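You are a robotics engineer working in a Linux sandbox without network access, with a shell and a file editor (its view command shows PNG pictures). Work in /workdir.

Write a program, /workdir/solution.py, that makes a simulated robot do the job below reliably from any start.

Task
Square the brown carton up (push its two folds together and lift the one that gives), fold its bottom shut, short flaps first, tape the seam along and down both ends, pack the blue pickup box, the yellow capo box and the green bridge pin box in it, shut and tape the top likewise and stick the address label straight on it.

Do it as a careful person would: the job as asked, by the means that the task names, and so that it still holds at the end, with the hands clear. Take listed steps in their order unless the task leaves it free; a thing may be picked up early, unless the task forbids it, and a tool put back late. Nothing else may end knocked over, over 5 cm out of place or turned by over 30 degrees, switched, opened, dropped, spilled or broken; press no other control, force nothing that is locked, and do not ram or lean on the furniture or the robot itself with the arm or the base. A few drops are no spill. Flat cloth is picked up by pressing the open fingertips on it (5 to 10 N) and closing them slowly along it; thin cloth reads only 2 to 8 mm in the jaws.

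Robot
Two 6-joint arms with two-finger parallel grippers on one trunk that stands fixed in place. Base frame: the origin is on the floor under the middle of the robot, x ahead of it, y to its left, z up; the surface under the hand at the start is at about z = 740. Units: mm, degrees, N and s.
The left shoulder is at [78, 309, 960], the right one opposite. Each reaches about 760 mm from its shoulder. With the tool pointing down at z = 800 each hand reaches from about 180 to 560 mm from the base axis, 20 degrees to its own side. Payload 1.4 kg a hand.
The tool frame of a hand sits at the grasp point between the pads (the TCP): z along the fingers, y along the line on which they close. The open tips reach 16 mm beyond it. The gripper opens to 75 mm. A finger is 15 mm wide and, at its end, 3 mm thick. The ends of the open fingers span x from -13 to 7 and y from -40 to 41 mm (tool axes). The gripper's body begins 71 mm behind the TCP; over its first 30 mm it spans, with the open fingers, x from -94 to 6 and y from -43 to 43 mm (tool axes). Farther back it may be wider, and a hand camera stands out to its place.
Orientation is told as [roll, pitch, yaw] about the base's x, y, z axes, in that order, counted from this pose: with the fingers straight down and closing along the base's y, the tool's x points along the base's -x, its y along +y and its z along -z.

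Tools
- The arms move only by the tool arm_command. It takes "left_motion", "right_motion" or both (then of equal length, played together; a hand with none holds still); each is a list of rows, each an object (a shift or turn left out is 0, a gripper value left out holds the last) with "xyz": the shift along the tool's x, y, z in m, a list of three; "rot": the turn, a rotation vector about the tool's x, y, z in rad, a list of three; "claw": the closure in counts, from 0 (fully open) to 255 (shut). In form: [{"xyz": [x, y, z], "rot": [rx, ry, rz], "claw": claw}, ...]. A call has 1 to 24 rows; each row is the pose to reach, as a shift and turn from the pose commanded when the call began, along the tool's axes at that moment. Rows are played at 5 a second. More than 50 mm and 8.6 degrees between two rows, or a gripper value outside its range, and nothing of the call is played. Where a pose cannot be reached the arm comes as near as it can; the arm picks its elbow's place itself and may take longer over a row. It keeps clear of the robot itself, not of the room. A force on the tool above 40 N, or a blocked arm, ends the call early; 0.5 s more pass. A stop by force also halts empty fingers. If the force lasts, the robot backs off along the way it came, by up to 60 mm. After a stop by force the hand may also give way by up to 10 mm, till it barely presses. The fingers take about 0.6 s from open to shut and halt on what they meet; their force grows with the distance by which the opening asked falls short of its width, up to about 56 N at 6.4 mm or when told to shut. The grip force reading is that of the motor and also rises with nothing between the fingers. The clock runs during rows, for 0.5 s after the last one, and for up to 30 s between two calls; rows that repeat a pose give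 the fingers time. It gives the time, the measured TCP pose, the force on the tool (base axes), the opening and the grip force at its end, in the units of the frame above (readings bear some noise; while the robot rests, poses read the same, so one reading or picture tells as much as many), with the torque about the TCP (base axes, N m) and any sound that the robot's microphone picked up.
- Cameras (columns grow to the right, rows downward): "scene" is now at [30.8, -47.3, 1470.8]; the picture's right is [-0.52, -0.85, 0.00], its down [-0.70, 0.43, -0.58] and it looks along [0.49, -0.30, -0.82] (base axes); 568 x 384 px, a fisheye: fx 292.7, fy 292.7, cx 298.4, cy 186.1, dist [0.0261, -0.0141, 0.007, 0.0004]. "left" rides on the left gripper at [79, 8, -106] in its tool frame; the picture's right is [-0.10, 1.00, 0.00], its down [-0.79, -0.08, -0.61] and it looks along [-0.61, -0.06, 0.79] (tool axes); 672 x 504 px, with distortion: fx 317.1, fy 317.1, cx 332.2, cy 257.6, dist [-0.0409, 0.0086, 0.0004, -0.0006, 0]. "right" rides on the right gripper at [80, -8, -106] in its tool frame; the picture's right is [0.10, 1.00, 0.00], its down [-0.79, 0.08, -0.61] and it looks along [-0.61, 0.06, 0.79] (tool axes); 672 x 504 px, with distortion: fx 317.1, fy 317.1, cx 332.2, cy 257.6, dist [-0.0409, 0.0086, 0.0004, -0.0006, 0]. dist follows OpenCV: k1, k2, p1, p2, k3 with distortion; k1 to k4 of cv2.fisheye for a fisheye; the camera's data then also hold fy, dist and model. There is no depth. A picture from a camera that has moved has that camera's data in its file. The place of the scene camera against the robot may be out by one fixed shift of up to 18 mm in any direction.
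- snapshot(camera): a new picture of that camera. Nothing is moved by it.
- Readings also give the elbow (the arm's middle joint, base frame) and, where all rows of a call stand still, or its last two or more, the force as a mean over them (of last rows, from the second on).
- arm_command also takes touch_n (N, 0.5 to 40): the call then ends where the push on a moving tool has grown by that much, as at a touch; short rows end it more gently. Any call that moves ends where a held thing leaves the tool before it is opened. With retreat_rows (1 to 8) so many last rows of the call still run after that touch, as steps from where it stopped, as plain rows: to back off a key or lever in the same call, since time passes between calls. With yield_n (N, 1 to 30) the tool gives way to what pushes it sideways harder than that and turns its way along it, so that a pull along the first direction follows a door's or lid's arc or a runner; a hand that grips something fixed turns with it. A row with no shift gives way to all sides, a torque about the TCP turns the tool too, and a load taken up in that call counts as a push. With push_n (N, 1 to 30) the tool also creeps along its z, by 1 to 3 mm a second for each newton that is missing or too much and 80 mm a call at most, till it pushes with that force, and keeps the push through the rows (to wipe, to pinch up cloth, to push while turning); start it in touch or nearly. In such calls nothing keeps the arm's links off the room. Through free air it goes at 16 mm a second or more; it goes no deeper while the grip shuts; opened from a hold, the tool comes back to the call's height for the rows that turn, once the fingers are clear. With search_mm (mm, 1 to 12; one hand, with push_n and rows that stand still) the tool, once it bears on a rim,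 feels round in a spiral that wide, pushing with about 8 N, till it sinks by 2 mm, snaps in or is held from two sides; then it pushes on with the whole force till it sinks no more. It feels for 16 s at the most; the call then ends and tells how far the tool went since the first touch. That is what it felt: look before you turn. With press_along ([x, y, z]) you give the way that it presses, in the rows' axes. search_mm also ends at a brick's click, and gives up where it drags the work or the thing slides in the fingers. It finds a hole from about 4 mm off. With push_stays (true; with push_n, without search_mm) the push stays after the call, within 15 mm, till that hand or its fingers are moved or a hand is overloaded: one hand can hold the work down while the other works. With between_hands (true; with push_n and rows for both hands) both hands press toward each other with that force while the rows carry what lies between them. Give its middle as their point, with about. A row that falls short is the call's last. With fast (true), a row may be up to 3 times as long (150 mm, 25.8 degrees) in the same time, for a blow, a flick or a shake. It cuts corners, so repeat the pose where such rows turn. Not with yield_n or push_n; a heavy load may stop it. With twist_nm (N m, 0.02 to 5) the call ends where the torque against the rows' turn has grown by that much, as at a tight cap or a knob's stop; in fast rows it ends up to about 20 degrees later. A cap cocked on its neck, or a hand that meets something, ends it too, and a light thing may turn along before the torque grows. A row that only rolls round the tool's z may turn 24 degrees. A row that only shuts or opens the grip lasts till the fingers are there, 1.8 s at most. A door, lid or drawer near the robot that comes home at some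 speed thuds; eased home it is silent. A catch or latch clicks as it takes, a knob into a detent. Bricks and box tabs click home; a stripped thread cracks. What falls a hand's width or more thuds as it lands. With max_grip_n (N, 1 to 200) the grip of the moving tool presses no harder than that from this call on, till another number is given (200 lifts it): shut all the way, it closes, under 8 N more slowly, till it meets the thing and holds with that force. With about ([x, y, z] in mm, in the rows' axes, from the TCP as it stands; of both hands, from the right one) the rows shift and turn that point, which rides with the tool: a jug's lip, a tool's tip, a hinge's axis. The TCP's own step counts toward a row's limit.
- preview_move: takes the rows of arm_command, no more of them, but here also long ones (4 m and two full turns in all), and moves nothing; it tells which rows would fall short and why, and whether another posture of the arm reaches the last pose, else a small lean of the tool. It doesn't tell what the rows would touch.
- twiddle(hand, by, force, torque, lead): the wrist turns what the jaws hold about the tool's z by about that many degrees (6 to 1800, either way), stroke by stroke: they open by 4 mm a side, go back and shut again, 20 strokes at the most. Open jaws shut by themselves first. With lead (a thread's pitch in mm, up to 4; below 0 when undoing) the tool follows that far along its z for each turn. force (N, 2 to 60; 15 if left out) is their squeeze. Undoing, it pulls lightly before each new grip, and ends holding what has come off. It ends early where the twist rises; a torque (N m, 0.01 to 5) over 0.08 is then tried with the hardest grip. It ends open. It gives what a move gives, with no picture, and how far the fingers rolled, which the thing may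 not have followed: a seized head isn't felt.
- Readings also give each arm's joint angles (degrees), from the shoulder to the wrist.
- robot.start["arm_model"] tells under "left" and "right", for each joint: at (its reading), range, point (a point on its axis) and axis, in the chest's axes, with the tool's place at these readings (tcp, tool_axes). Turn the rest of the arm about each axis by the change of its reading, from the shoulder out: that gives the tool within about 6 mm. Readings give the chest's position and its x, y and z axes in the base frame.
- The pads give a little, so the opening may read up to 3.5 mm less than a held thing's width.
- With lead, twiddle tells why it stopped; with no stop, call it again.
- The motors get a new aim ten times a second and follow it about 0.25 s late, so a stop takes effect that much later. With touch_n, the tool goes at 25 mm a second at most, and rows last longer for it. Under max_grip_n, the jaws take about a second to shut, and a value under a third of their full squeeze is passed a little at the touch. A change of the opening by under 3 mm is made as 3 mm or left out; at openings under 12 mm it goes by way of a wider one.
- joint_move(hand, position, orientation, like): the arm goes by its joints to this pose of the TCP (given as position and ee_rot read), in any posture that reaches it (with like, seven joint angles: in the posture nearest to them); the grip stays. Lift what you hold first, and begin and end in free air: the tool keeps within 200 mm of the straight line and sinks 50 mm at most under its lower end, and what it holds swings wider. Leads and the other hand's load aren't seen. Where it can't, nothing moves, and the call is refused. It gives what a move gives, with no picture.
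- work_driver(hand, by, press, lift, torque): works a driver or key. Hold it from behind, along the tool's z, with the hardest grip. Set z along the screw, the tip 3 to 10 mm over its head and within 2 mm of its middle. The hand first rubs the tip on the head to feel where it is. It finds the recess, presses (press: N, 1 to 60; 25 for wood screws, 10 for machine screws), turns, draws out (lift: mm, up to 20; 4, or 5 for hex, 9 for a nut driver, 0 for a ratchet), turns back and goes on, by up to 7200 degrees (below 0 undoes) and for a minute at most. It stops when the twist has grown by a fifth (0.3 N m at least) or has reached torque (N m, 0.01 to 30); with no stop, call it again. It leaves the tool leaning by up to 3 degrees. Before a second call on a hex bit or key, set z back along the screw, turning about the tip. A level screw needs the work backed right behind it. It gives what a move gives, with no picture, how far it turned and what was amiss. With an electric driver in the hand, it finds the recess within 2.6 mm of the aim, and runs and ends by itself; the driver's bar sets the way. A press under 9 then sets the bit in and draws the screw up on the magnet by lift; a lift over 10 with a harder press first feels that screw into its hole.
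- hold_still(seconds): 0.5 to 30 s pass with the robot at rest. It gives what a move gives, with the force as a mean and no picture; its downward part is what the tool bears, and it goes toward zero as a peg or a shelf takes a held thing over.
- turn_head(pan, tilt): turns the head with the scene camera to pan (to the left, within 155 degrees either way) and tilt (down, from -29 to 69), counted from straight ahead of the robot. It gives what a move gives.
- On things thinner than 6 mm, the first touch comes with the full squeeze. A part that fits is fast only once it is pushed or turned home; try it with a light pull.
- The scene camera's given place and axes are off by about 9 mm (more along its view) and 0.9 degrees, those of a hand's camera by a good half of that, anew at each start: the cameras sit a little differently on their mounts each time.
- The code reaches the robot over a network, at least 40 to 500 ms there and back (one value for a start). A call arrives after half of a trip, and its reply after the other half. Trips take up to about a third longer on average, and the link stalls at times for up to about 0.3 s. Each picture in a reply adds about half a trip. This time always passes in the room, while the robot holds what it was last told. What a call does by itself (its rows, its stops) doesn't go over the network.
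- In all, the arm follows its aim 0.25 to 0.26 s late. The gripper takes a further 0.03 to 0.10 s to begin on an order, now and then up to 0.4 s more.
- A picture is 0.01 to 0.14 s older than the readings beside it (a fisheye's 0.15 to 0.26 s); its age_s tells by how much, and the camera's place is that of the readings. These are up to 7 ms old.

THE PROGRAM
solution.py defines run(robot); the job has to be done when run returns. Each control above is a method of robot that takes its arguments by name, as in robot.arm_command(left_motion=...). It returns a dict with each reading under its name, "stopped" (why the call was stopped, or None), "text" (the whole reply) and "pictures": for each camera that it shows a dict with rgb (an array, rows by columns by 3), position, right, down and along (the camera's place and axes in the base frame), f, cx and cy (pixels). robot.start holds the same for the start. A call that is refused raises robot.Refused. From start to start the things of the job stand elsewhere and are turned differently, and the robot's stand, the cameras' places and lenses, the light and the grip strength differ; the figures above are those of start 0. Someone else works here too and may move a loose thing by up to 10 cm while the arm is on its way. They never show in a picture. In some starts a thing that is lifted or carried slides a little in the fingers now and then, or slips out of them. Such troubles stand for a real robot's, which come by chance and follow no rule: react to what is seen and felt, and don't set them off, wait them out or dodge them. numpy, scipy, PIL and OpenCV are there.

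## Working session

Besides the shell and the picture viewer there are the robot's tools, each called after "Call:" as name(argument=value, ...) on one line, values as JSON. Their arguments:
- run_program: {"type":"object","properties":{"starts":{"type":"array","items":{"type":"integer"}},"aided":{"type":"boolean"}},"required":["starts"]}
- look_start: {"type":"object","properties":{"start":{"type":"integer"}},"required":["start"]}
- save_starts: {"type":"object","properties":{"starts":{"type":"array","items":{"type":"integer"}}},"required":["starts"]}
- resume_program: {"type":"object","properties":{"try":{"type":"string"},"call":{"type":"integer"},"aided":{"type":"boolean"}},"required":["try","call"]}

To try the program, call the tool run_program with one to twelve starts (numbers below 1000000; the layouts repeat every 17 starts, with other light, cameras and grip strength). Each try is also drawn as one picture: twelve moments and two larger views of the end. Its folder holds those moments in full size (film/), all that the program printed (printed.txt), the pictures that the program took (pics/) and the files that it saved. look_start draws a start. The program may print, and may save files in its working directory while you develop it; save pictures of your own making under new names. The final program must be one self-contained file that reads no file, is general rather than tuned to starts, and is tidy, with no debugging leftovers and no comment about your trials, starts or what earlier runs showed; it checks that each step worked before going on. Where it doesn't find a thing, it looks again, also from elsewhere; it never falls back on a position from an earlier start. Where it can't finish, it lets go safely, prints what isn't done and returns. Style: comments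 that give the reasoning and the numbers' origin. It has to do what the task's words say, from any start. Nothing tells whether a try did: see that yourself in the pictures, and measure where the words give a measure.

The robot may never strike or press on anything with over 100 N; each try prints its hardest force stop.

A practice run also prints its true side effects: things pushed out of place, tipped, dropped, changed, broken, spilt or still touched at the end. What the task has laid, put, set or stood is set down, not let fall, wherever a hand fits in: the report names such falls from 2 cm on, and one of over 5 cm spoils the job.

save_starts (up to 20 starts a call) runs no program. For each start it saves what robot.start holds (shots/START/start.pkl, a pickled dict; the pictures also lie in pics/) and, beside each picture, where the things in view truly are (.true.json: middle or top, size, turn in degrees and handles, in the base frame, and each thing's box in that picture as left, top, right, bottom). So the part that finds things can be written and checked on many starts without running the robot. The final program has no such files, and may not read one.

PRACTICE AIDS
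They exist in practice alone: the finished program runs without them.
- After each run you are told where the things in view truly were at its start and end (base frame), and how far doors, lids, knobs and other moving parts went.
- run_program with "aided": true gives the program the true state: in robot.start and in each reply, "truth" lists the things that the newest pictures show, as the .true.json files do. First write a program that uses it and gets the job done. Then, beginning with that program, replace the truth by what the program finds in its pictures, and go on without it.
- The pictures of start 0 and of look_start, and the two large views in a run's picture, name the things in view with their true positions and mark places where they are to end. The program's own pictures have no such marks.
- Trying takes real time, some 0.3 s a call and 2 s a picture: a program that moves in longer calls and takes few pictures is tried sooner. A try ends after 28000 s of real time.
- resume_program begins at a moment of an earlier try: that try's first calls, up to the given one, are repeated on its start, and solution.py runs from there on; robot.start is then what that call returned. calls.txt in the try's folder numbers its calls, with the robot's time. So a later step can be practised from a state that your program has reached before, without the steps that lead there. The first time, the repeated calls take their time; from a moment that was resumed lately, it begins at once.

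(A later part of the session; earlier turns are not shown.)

View /workdir/tmp/m.png

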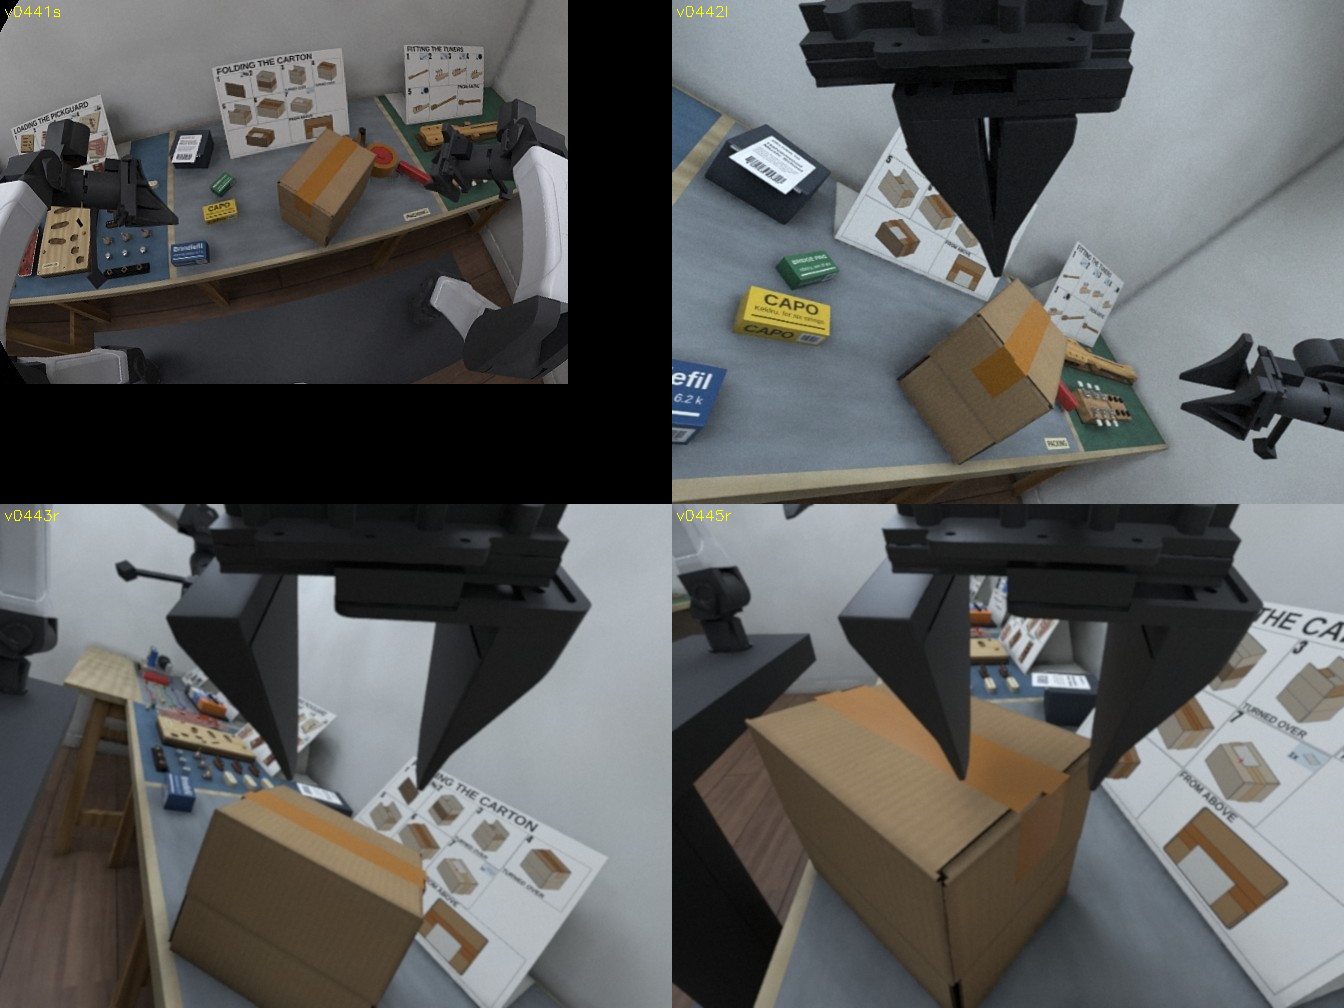

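```bash
cd /workdir; wc -l src/*.py
```

```text
   369 src/a_core.py
   290 src/b_view.py
   177 src/c_plan.py
   165 src/c_sight.py
    99 src/d_carton.py
    47 src/d_gun.py
   181 src/d_things.py
   208 src/e_bench.py
   400 src/f_carton.py
   228 src/g_tape.py
   210 src/h_pack.py
   108 src/i_run.py
  2482 total
```

```bash
cd /workdir; cat src/a_core.py src/b_view.py
```

```text
import collections
import functools
import itertools
import pickle  #dev

import cv2
import numpy as np
from scipy.optimize import least_squares
from scipy.spatial.distance import cdist
from scipy.spatial.transform import Rotation

X, Y, Z = np.eye(3)
NONE = np.zeros(3)
TABLE = 740.0


class Trouble(Exception):
    """A step did not come off, and going on would do harm."""


class Unreachable(Trouble):
    """No posture of the arm can do a step from where the things are."""


# ---------------------------------------------------------------- geometry

def unit(v):
    return np.asarray(v, float) / np.linalg.norm(v)


def cosd(a):
    return np.cos(np.radians(a))


def sind(a):
    return np.sin(np.radians(a))


def atan2d(y, x):
    return np.degrees(np.arctan2(y, x))


def wrap(a, period=360):
    return (a + period / 2) % period - period / 2


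def rot_x(a):
    c, s = cosd(a), sind(a)
    return np.array([[1, 0, 0], [0, c, -s], [0, s, c]])


def rot_y(a):
    c, s = cosd(a), sind(a)
    return np.array([[c, 0, s], [0, 1, 0], [-s, 0, c]])


def rot_z(a):
    c, s = cosd(a), sind(a)
    return np.array([[c, -s, 0], [s, c, 0], [0, 0, 1]])


def turn(vector):
    """The rotation about a vector by its length in degrees."""
    return cv2.Rodrigues(np.radians(np.asarray(vector, float)))[0]


def turn_of(R):
    return np.degrees(Rotation.from_matrix(R).as_rotvec())


def rpy(roll, pitch, yaw):
    """Tool axes for the robot's roll, pitch and yaw (all 0: fingers down)."""
    return rot_z(yaw) @ rot_y(pitch) @ rot_x(roll) @ np.diag([-1.0, 1.0, -1.0])


def axes(z, x):
    """Axes with this z, and with x as near the given one as can be."""
    z = unit(z)
    x = unit(x - z * (z @ x))
    return np.column_stack([x, np.cross(z, x), z])


def cross_matrix(v):
    return np.cross(np.eye(3), v[..., None, :])


# -------------------------------------------------------------------- arms

# Lengths in mm, from robot.start["arm_model"] and matched to the pose readings.
UPPER_ARM, FOREARM, WRIST_LINK = 264.0, np.array([245.0, 0, 60]), 74.0
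WRIST_TO_TCP = np.array([44.0, 0, 166.3])           # in tool axes
TOOL_IN_WRIST = np.array([[0, 0, 1.0], [0, 1, 0], [-1, 0, 0]])
JOINT_LOW = np.array([-148, -88, 2, -88, 2, -118.0])
JOINT_HIGH = np.array([173, 118, 175, 88, 178, 118.0])
JOINT_LOW[2] = 20       # the elbow is straight at 14 degrees, and near there the arm is hard to steer
# The joints are springs (N m/rad: torque read over lag) with dry friction, which leaves
# each of them short of its aim by this many degrees.
JOINT_SPRING = np.array([80, 80, 80, 10, 10, 10.0])
JOINT_STICK = np.array([0.2, 0.62, 0.56, 0.42, 0.48, 0.36])
MOST_LEAD = 110.0   # an arm that stays about 120 mm short of its command counts as blocked
TIP = 16.0          # the fingertips reach so far beyond the TCP
OPEN = 75.0


class Pose:
    """A place of the tool, with what it is to exert there: a force (N) and a moment (N m)."""

    def __init__(self, p, R, force=NONE, moment=NONE):
        self.p, self.R = np.array(p, float), R
        self.force, self.moment = np.array(force, float), np.array(moment, float)

    def shifted(self, by):
        return Pose(self.p + by, self.R, self.force, self.moment)

    def pushing(self, force, at=None):
        """The same place with one more force, which acts at the given point."""
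        lever = NONE if at is None else (at - self.p) / 1000
        return Pose(self.p, self.R, self.force + force, self.moment + np.cross(lever, force))

    def toward(self, other, t):
        R = self.R @ turn(t * turn_of(self.R.T @ other.R))
        return Pose(self.p + t * (other.p - self.p), R, self.force + t * (other.force - self.force),
                    self.moment + t * (other.moment - self.moment))

    def apart(self, other):
        return np.linalg.norm(other.p - self.p), np.linalg.norm(turn_of(self.R.T @ other.R))


def tip_at(point, R):
    return Pose(point - TIP * R[:, 2], R)


class Arm:
    """One arm: its geometry, its errors as calibrated, and what it was last told."""

    def __init__(self, name):
        self.name, self.side = name, 1 if name == "right" else -1
        self.base = np.array([60.0, -300 * self.side, 960])
        self.offset, self.shift = np.zeros(6), np.zeros(3)      # true = read + these
        self.camera = None                  # the hand camera's place and axes in the tool frame
        self.q = self.width = None          # joints and opening as read
        self.told = None                    # the commanded pose, from which the rows count
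        self.goal = None                    # where the tool is meant to be, truly
        self.heading, self.trim = np.zeros(6), np.zeros(6)
        self.load = None                    # balls (x, y, z, radius) round what the hand carries
        self.weight, self.weight_at = 0.0, NONE     # its weight (N), and where that acts, in the tool frame

    def chain(self, q):
        """Points on the six joint axes, the axes, and the tool's pose, for ideal joints."""
        R = rot_z(self.side * q[0])
        points, along = [self.base, self.base + 20 * R[:, 0]], [self.side * Z, R[:, 1]]
        for angle, link in ((q[1], UPPER_ARM * Z), (q[2] - 90, FOREARM), (q[3], WRIST_LINK * X)):
            R = R @ rot_y(angle)
            points.append(points[-1] + R @ link)
            along.append(R[:, 1])
        along[-1] = -self.side * R[:, 2]
        R = R @ rot_z(-self.side * (q[4] - 90))
        points.append(points[-1])
        along.append(self.side * R[:, 0])
        R = R @ rot_x(self.side * q[5]) @ TOOL_IN_WRIST
        return np.array(points), np.array(along), Pose(points[-1] + R @ WRIST_TO_TCP, R)

    def solve(self, p, R):
        """Ideal joints for a pose, elbow up; far outside the limits where it is out of reach."""
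        wrist = p - R @ WRIST_TO_TCP - self.base
        yaw = atan2d(wrist[1], wrist[0])
        M = rot_z(-yaw) @ R @ TOOL_IN_WRIST.T
        swing, dip = np.degrees(np.arcsin(np.clip(M[1, 0], -1, 1))), atan2d(-M[2, 0], M[0, 0])
        M = rot_z(-swing) @ rot_y(-dip) @ M
        out = np.hypot(wrist[0], wrist[1]) - 20 - WRIST_LINK * cosd(dip)
        up = wrist[2] + WRIST_LINK * sind(dip)
        span = np.hypot(out, up)
        cosine = (UPPER_ARM ** 2 + span ** 2 - FOREARM @ FOREARM) / (2 * UPPER_ARM * span)
        if abs(cosine) > 1:
            return JOINT_HIGH + 30 + 100 * (abs(cosine) - 1)
        shoulder = 90 - atan2d(up, out) - np.degrees(np.arccos(cosine))
        forearm = atan2d(FOREARM[2], FOREARM[0]) - atan2d(up - UPPER_ARM * cosd(shoulder),
                                                          out - UPPER_ARM * sind(shoulder))
        return np.array([self.side * yaw, shoulder, forearm - shoulder + 90, dip - forearm,
                         90 - self.side * swing, self.side * atan2d(M[2, 1], M[1, 1])])

    def pose_at(self, q):
        """The tool's true pose where the joints read q."""
        return self.chain(q + self.offset)[2].shifted(self.shift)

    def joints_for(self, pose):
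        """What the joints read when the tool is truly at this pose."""
        return self.solve(pose.p - self.shift, pose.R) - self.offset

    @property
    def pose(self):
        return self.pose_at(self.q)

    def jacobian(self, q):
        points, along, tool = self.chain(q)
        return np.hstack([np.cross(along, (tool.p - points) / 1000), along]).T

    def wind_up(self, pose, q):
        """How far the joints must be told beyond q for their springs to bear the load and exert the pose's push."""
        if self.weight:
            pose = pose.pushing(self.weight * Z, pose.p + pose.R @ self.weight_at)
        if not (pose.force.any() or pose.moment.any()):
            return np.zeros(6)
        jacobian = self.jacobian(q)
        wound = jacobian.T @ np.r_[pose.force, pose.moment] / JOINT_SPRING
        return np.degrees(wound) * min(1, MOST_LEAD / (1e-9 + 1000 * np.linalg.norm(jacobian[:3] @ wound)))

    def force_at(self, point):
        """The force that the tool exerts at a point, from how far the joints lag behind their command."""
        idle = self.wind_up(self.pose, self.q)
        lag = self.solve(self.told.p, self.told.R) - self.q - JOINT_STICK * self.heading - self.trim - idle
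        per_newton = np.column_stack([self.wind_up(self.pose.pushing(axis, point), self.q) - idle for axis in np.eye(3)])
        return np.linalg.lstsq(per_newton / JOINT_STICK[:, None], lag / JOINT_STICK, rcond=None)[0]

    def room(self, pose):
        """Degrees left to the nearest joint limit, at the pose and at the command for it."""
        q = self.joints_for(pose)
        both = np.array([q, q + self.wind_up(pose, q)])
        return min((both - JOINT_LOW).min(), (JOINT_HIGH - both).min())

    def command_for(self, pose):
        """The pose to command so that the tool comes to this one, with its load and friction."""
        q = self.joints_for(pose)
        step = q - self.joints_for(self.goal)
        self.heading = np.clip(self.heading + step / 0.15, -1, 1)
        self.goal = pose
        q = q + self.wind_up(pose, q) + JOINT_STICK * self.heading + self.trim
        return self.chain(np.clip(q, JOINT_LOW + 0.3, JOINT_HIGH - 0.3))[2]

    def line(self, poses, speed, spin=35.0):
        """Rows from the present goal straight through the poses, at so many mm and degrees a second."""
        rows, last = [], self.goal
        for pose in poses:
            mm, degrees = last.apart(pose)
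            newtons = np.linalg.norm(pose.force - last.force)
            n = int(np.ceil(max(5 * mm / speed, 5 * degrees / spin, newtons / 2.5, 1e-6)))
            rows += [last.toward(pose, (i + 1) / n) for i in range(n)]
            last = pose
        return rows

    def swing(self, first, last, step=38.0, angle=7.0):
        """Rows from one pose to another with all joints turning evenly."""
        a, b = self.joints_for(first), self.joints_for(last)
        probe = [self.pose_at(a + (b - a) * t) for t in np.linspace(0, 1, 9)]
        gaps = np.array([p.apart(q) for p, q in zip(probe, probe[1:])]).max(0)
        n = int(np.ceil(8 * max(gaps[0] / step, gaps[1] / angle, 1e-6)))
        rows = []
        for t in np.arange(1, n + 1) / n:
            at, load = self.pose_at(a + (b - a) * t), first.toward(last, t)
            rows.append(Pose(at.p, at.R, load.force, load.moment))
        return rows


def claw(width):
    return int(np.clip(round(255 * (1 - width / OPEN)), 0, 255))


class Body:
    """The robot, moved in true poses."""

    def __init__(self, robot):
        self.robot = robot
        self.left, self.right = self.arms = Arm("left"), Arm("right")
        self.head = (NONE, np.eye(3))       # the scene camera's error, in its own axes
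        self.greys = {}                     # each camera's colour cast and brightness
        self.heard = []
        self.take(robot.start)
        self.start_afresh()
        self.adrift = False                 # whether the commanded poses are known only roughly

    def take(self, reply):
        self.reply = reply
        for arm in self.arms:
            read = Pose(reply[arm.name + "_position"], rpy(*reply[arm.name + "_ee_rot"]))
            arm.q, arm.width = arm.solve(read.p, read.R), reply[arm.name + "_grip_width"]
        for line in reply["text"].splitlines():
            if line.startswith("heard: "):
                self.heard += line[7:].split(", ")

    def start_afresh(self):
        """At the start and after any stop, both arms count their rows from where they are read."""
        self.adrift = True
        for arm in self.arms:
            arm.told, arm.goal = arm.chain(arm.q)[2], arm.pose
            arm.heading, arm.trim = np.zeros(6), np.zeros(6)

    def pin_down(self):
        """Makes the commanded poses certain again by giving them outright; for hands in free air."""
        for arm in self.arms if self.adrift else ():
            position, angles = self.reply[arm.name + "_position"], self.reply[arm.name + "_ee_rot"]
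            self.take(self.robot.joint_move(hand=arm.name, position=list(position), orientation=list(angles),
                                            like=list(self.reply[arm.name + "_joint angles"])))
            DEV.note('pinned', arm.name, arm.told.p - position, arm.chain(arm.q)[2].p - position)  #dev
            arm.told, arm.goal = Pose(position, rpy(*angles)), arm.pose
        self.adrift = False

    def play(self, paths, widths=None, **options):
        """Plays a list of poses for each arm, together."""
        for arm, path in paths.items():
            if min(arm.room(pose) for pose in path) < -2:
                DEV.note('dry', 'unreachable', [(i, len(path), p.p, arm.joints_for(p).round()) for i, p in enumerate(path) if arm.room(p) < -2][::3])  #dev
                raise Unreachable(f"the {arm.name} arm cannot reach")
        aims = [{arm: arm.command_for(path[min(i, len(path) - 1)]) for arm, path in paths.items()}
                for i in range(max(map(len, paths.values())))]
        while aims:
            aims = self.send(aims, widths or {}, options)

    def send(self, aims, widths, options):
        """Makes one call toward the aims, which are poses to command, and returns those that are left."""
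        last, motions = {arm: arm.told for arm in aims[0]}, collections.defaultdict(list)
        for _ in range(24):
            mm, degrees = np.max([last[arm].apart(aim) for arm, aim in aims[0].items()], 0)
            parts = int(max(mm / 48, degrees / 8.3)) + 1        # a row may be 50 mm and 8.6 degrees
            last = {arm: last[arm].toward(aim, 1 / parts) for arm, aim in aims[0].items()}
            for arm, pose in last.items():
                motions[arm.name + "_motion"].append(
                    {"xyz": (arm.told.R.T @ (pose.p - arm.told.p) / 1000).tolist(),
                     "rot": np.radians(turn_of(arm.told.R.T @ pose.R)).tolist(),
                     **({"claw": claw(widths[arm])} if arm in widths else {})})
            aims = aims[parts == 1:]
            if not aims:
                break
        self.take(self.robot.arm_command(**motions, **options))
        for arm, pose in last.items():
            arm.told = pose
        DEV.moved(self, last)  #dev
        stopped = self.reply["stopped"]
        if stopped and "left the tool" in stopped and all(arm.load is None for arm in last):
            # A flap has slid from between the fingers, which does no harm.
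            wanted, self.adrift = {arm: arm.told for arm in self.arms}, True
            for arm in self.arms:
                arm.told = arm.chain(arm.q)[2]
            return [wanted] + [{**wanted, **aim} for aim in aims]
        if stopped or "out of reach" in self.reply["text"]:
            self.start_afresh()
            for arm in () if stopped else self.arms:
                # The command is now some way short of a row. The motors' torque tells about where.
                wrench = np.r_[self.reply[arm.name + "_contact_force"], self.reply[arm.name + "_wrist_torque"]]
< truncated lines 339-388 >
... 14, (0.1, 0.22, 3, 4)),
          "blue mat": (146, 11, (0.1, 0.22, 3, 4))}
SHADES = {"white": ((-0.9, 0.25), (0, 1)), "dark": ((-0.8, -0.3), (1, 0))}     # by the log of the brightness


def sample(image, pixels):
    """The picture's values at any array of pixels; 0 outside of it."""
    flat = np.asarray(pixels, np.float32).reshape(-1, 2)
    padded = np.vstack([flat, np.zeros((-len(flat) % 256 + 256, 2), np.float32)]).reshape(-1, 256, 2)
    values = cv2.remap(image, padded, None, cv2.INTER_LINEAR).reshape(-1, *image.shape[2:])
    return values[:len(flat)].reshape(*np.shape(pixels)[:-1], *image.shape[2:])


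def stacked(blocks):
    return [np.array([getattr(block, key) for block in blocks]) for key in ("p", "R", "half")]


def reach_into(eye, points, blocks):
    """How far beyond each point the ray from the eye first meets a block (mm; infinite if never)."""
    p, R, half = stacked(blocks)
    way = points.reshape(-1, 3) - eye
    far = np.linalg.norm(way, axis=1)
    step = 1 / ((way / far[:, None]) @ R + 1e-12)
    middle, wide = ((p - eye)[:, None] @ R) * step, half[:, None] * abs(step)
    enter, leave = (middle - wide).max(2), (middle + wide).min(2)
    return (np.where((enter < leave) & (enter > 0), enter, np.inf).min(0) - far).reshape(points.shape[:-1])


class View:
    """A picture with the true place of its camera."""

    def __init__(self, picture, body, camera):
        self.rgb, self.name, self.body = picture["rgb"], camera, body
        self.K = np.array([[picture["f"], 0, picture["cx"]], [0, picture["fy"], picture["cy"]], [0, 0, 1]])
        self.dist, self.fisheye = np.array(picture["dist"], float), picture["model"] == "fisheye"
        u, _, v = np.linalg.svd(np.column_stack([picture["right"], picture["down"], picture["along"]]))
        self.given = Pose(picture["position"], u @ v)
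        self.arm = {"left": body.left, "right": body.right}.get(camera)
        self.postures = [(arm, arm.q, arm.width) for arm in body.arms]
        self.paints = {}
        if self.arm:
            self.q = self.arm.q
            if self.arm.camera is None:
                tool = self.arm.chain(self.q)[2]
                self.arm.camera = (tool.R.T @ (self.given.p - tool.p), tool.R.T @ self.given.R)
        self.place()

    def place(self, play=np.zeros(6)):
        """Works out the camera's pose from the calibration; play is this picture's own error."""
        if self.arm:
            carrier, (p, R) = self.arm.pose_at(self.q + play), self.arm.camera
        else:
            carrier, (p, R) = Pose(self.given.p + 3 * play[:3], self.given.R @ turn(play[3:] / 4)), self.body.head
        self.p, self.R = carrier.p + carrier.R @ p, carrier.R @ R

    def rays(self, pixels):
        """Unit directions of pixels, in the camera's axes."""
        undistort = cv2.fisheye.undistortPoints if self.fisheye else cv2.undistortPoints
        flat = undistort(np.array(pixels, float).reshape(-1, 1, 2), self.K, self.dist)[:, 0]
        rays = np.column_stack([flat, np.ones(len(flat))])
        return rays / np.linalg.norm(rays, axis=1, keepdims=True)

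    def lens(self, v):
        """Pixels of points given in the camera's axes."""
        k = self.dist
        if self.fisheye:
            r = np.hypot(v[..., 0], v[..., 1]) + 1e-9
            a = np.arctan2(r, v[..., 2])
            s = a * (1 + k[0] * a ** 2 + k[1] * a ** 4 + k[2] * a ** 6 + k[3] * a ** 8) / r
            x, y = v[..., 0] * s, v[..., 1] * s
        else:
            depth = np.maximum(v[..., 2], 0.3 * np.linalg.norm(v, axis=-1))
            a, b = v[..., 0] / depth, v[..., 1] / depth
            r = a * a + b * b
            s = 1 + k[0] * r + k[1] * r ** 2 + k[4] * r ** 3
            x = a * s + 2 * k[2] * a * b + k[3] * (r + 2 * a * a)
            y = b * s + k[2] * (r + 2 * b * b) + 2 * k[3] * a * b
        return np.stack([self.K[0, 0] * x + self.K[0, 2], self.K[1, 1] * y + self.K[1, 2]], -1)

    def pixels(self, points):
        return self.lens((points - self.p) @ self.R)

    def clear(self):
        """Mask of the pixels that the robot's arms leave free."""
        mask = np.full(self.rgb.shape[:2], 255, np.uint8)
        for arm, q, width in self.postures:
            tool, joints = arm.pose_at(q), arm.chain(q + arm.offset)[0] + arm.shift
            parts = [tool.p + part @ tool.R.T for part in (PALM, finger_points(width, 1), finger_points(width, -1))]
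            if arm is not self.arm:
                limbs = [(*joints[k:k + 2], 42) for k in range(4)] + [
                    (tool.p + tool.R @ [-44, 0, -100], joints[4], 42), (tool.p + tool.R @ [84, 0, -116], joints[4], 26),
                    (joints[4], joints[4] - 75 * arm.side * arm.chain(q + arm.offset)[1][4], 40)]
                parts += [np.vstack([a + (b - a) * t + radius * BALL for t in ends]) for a, b, radius in limbs
                          for ends in ((0, 0.5), (0.5, 1))]
            for part in parts:
                v = (part - self.p) @ self.R
                if (v[:, 2] > 0.3 * np.linalg.norm(v, axis=1)).any():
                    cv2.fillConvexPoly(mask, cv2.convexHull(self.lens(v).astype(np.int32)), 0)
        return cv2.erode(mask, np.ones((15, 15) if self.arm else (5, 5), np.uint8))

    def sees(self, points, blocks=()):
        """Which of the points are in the picture, and hidden neither by the robot nor by the blocks."""
        v = (points - self.p) @ self.R
        pixels = self.lens(v)
        free = (sample(self.clear, pixels) == 255) & (v[..., 2] > 0.45 * np.linalg.norm(v, axis=-1))
        return free & (reach_into(self.p, points, [DECK, *blocks]) > -1.5)

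    def colours(self):
        """Hue (degrees), saturation and lightness of each pixel, against the room's grey."""
        logs = np.log(cv2.GaussianBlur(self.rgb.astype(np.float32), (0, 0), 0.8) + 4)
        tint = logs[..., ::2] - logs[..., 1:2]
        usable = (self.clear > 0) & (self.rgb[..., 1] > 40) & (self.rgb.max(2) < 250)
        some, levels, grey = tint[usable][::7], logs[..., 1][usable][::7], self.body.greys.get(self.name)
        if grey is None:
            grey = np.zeros(2)
            for within in (0.3, 0.15, 0.1):
                near = np.linalg.norm(some - grey, axis=1) < within
                grey = np.median(some[near], 0)
            grey = self.body.greys[self.name] = np.r_[grey, np.median(levels[near])].astype(np.float32)
        red, blue = cv2.split(tint - grey[:2])
        return np.degrees(np.arctan2(blue, red)), np.hypot(red, blue), logs[..., 1] - grey[2]

    def paint(self, name):
        """How well, from 0 to 1, each pixel has this colour."""
        if name not in self.paints:
            hue, saturation, lightness = self.colours
            if name in PAINTS:
                middle, wide, strengths = PAINTS[name]
                fits = np.exp(-(wrap(hue - middle) / wide) ** 4) * np.interp(saturation, strengths, (0, 1, 1, 0))
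            else:
                fits = np.interp(lightness, *SHADES[name]) * np.interp(saturation, (0.12, 0.25), (1, 0))
            self.paints[name] = fits.astype(np.float32)
        return self.paints[name]


# ------------------------------------------------------------- calibration
# The hands are up to 6 degrees and 2 cm from where they are read. Nearly all of that is fixed for
# a start: a zero error in each joint, a shift of each arm, and the seats of the cameras. These are
# the values that make the same spots of the room agree in pictures from many postures.

def common_spots(views):
    """Spots seen in three or more pictures: each sighting's picture, spot and ray."""
    sift, found = cv2.SIFT_create(2500, contrastThreshold=0.015, enable_precise_upscale=True), []
    for view in views:
        keys, marks = sift.detectAndCompute(cv2.cvtColor(view.rgb, cv2.COLOR_RGB2GRAY), view.clear)
        pixels = np.round([key.pt for key in keys], 2)
        found.append((pixels, view.rays(pixels), np.sqrt(marks / marks.sum(1, keepdims=True))))
    parent = {}

    def root(a):
        while parent.setdefault(a, a) != a:
            a = parent[a]
        return a

    for i, j in itertools.combinations(range(len(views)), 2):
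        (pix_a, ray_a, mark_a), (pix_b, ray_b, mark_b) = found[i], found[j]
        if not (views[i].arm or views[j].arm):
            continue
        alike = mark_a @ mark_b.T
        a, b = np.arange(len(alike)), alike.argmax(1)
        best, mutual = alike[a, b], alike.argmax(0)[b] == a
        alike[a, b] = 0
        normal = np.cross(ray_a @ views[i].R.T, views[j].p - views[i].p)
        miss = abs((normal * (ray_b[b] @ views[j].R.T)).sum(1)) / np.linalg.norm(normal, axis=1)
        # Lowe's ratio of 0.8, and rays that meet within what the uncalibrated arms allow.
        keep = mutual & (1 - best < 0.64 * (1 - alike.max(1))) & (miss < 0.25)
        a, b = a[keep], b[keep]
        if len(a) < 15:
            continue
        agree = cv2.findEssentialMat(ray_a[a, :2] / ray_a[a, 2:], ray_b[b, :2] / ray_b[b, 2:], np.eye(3),
                                     cv2.RANSAC, 0.995, 1.2 / 317, maxIters=300)[1]
        if agree is not None and agree.sum() >= 15:
            for m, n in zip(a[agree[:, 0] > 0], b[agree[:, 0] > 0]):
                parent[root((i, *pix_a[m]))] = root((j, *pix_b[n]))
    groups = {}
    for sighting in parent:
        groups.setdefault(root(sighting), []).append(sighting)
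    groups = [g for g in groups.values() if len({s[0] for s in g}) == len(g) >= 3]
    if len(groups) < 100:
        raise Trouble("the cameras see too little to calibrate the arms")
    picture = np.array([s[0] for g in groups for s in g])
    spot = np.array([k for k, g in enumerate(groups) for _ in g])
    rays = np.array([views[s[0]].rays(s[1:])[0] for g in groups for s in g])
    return picture, spot, rays


def calibrate(body, views):
    """Bundle adjustment of the arms' and cameras' errors. Returns the spots."""
    picture, spot, rays = common_spots(views)
    n, m = len(views), spot.max() + 1
    seats = [arm.camera for arm in body.arms]
    # Expected sizes: joint zeros, arm shift, camera seat (mm, degrees); scene camera; play per picture.
    spread = np.r_[[.4, .4, .4, 3, 3, 3, 10, 10, 10, 3, 3, 3, .35, .35, .35] * 2,
                   [9, 9, 9, .6, .6, .6], [.1, .1, .1, .2, .2, .2] * n]

    def cameras(x):
        for arm, (p, R), e in zip(body.arms, seats, x[:30].reshape(2, 15)):
            arm.offset, arm.shift, arm.camera = e[:6], e[6:9], (p + e[9:12], R @ turn(e[12:]))
        body.head = (x[30:33], turn(x[33:36]))
        for view, play in zip(views, x[36:].reshape(n, 6)):
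            view.place(play)
        return np.array([view.p for view in views]), np.array([view.R for view in views])

    def total(index, size, values):
        out = np.zeros((size,) + values.shape[1:])
        np.add.at(out, index, values)
        return out

    x = np.zeros(len(spread))
    P, R = cameras(x)
    across = np.stack([np.cross(rays, Y), np.cross(rays, np.cross(rays, Y))], 1)
    across *= 317 / np.linalg.norm(across, axis=2, keepdims=True)       # a miss then counts in pixels
    way = np.einsum("nij,nj->ni", R[picture], rays)
    guess = P[picture] + way * np.clip((TABLE + 40 - P[picture, 2]) / np.minimum(way[:, 2], -.1), 100, 900)[:, None]
    off_ray = 1.01 * np.eye(3) - way[:, :, None] * way[:, None]
    spots = np.linalg.solve(total(spot, m, off_ray), total(spot, m, off_ray @ guess[..., None]))[..., 0]
    for scale in (30, 20, 10, 5, 3, 2, 1, 1, .7, .7, .7, .7):           # ever less is forgiven
        chain = np.zeros((n, 6, len(x)))
        for k in range(42):     # the pictures' own errors don't interact, so six trials serve them all
            step = np.zeros(len(x))
            step[k if k < 36 else slice(k, None, 6)] = 1e-2
            P2, R2 = cameras(x + step)
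            rate = np.hstack([P2 - P, np.radians(turn_of(R2 @ R.transpose(0, 2, 1)))]) / 1e-2
            chain[np.arange(n), :, k if k < 36 else k + 6 * np.arange(n)] = rate
        chain = chain.reshape(6 * n, -1)
        v = spots[spot] - P[picture]
        far = np.linalg.norm(v, axis=1)[:, None, None]
        world = across @ R[picture].transpose(0, 2, 1)
        miss = world @ v[..., None] / far
        by_spot = (world - miss * v[:, None] / far) / far
        by_camera = np.concatenate([-by_spot, by_spot @ cross_matrix(v)], 2)
        weight = 2 / (scale ** 2 + (miss ** 2).sum(1, keepdims=True))
        spot_t, camera_t = (weight * by_spot).transpose(0, 2, 1), (weight * by_camera).transpose(0, 2, 1)
        inverse = np.linalg.inv(total(spot, m, spot_t @ by_spot) + 1e-5 * np.eye(3))
        pull = total(spot, m, spot_t @ miss)
        link = np.zeros((n, 6, m, 3))
        link[picture, :, spot] = camera_t @ by_spot
        linked = np.einsum("cpi,pij->cpj", link.reshape(6 * n, m, 3), inverse).reshape(6 * n, -1)
        link = link.reshape(6 * n, -1)
        normal = -linked @ link.T           # the spots are eliminated (Schur complement)
        for i, block in enumerate(total(picture, n, camera_t @ by_camera)):
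            normal[6 * i:6 * i + 6, 6 * i:6 * i + 6] += block
        slope = total(picture, n, camera_t @ miss).ravel() - linked @ pull.ravel()
        step = -np.linalg.solve(chain.T @ normal @ chain + np.diag(spread ** -2), chain.T @ slope + x / spread ** 2)
        x = x + step
        spots = spots - (inverse @ (pull + (link.T @ chain @ step).reshape(m, 3, 1)))[..., 0]
        P, R = cameras(x)
    DEV.note('calib', x[:36].round(2).tolist(), 'play', x[36:].reshape(n, 6).std(0).round(2), m, np.median(np.linalg.norm(miss, axis=1)))  #dev
    return spots


def aimed(eye, target, roll, arm):
    """The pose at which a hand camera at the eye has the target just clear of the fingertips."""
    R = axes(np.subtract(target, eye), -Z) @ rot_z(roll) @ rot_y(20)
    return Pose(eye - R @ [80, -8 * arm.side, -106], R)


# Eye, target and roll of the pictures for the calibration: all at least 20 cm above the table, toward
# the printed things on it, with the wrists turned every way.
SURVEY = {
    "left": [((230, 330, 1090), (560, 200, 740), 45), ((200, 200, 1000), (600, 60, 760), -10),
             ((250, 250, 1130), (560, 0, 760), -60), ((300, 200, 1060), (520, -150, 760), -20),
             ((300, 100, 1080), (440, 100, 740), -35), ((230, 30, 1080), (560, 20, 740), 25),
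             ((260, 100, 1110), (540, -120, 760), 40), ((200, 30, 1020), (620, -120, 780), 75),
             ((220, 120, 980), (640, -100, 800), 10)],
    "right": [((230, -480, 1080), (560, -400, 740), -45), ((200, -330, 1000), (600, -220, 780), 10),
              ((240, -380, 1100), (560, -180, 760), 55), ((300, -280, 1060), (520, 60, 760), 20),
              ((290, -100, 1080), (460, 60, 740), 35), ((220, -80, 1060), (560, -140, 760), -25),
              ((260, -180, 1110), (540, 20, 760), -40), ((200, -100, 1020), (620, -60, 780), -75),
              ((220, -200, 980), (640, -80, 800), -10)]}
```

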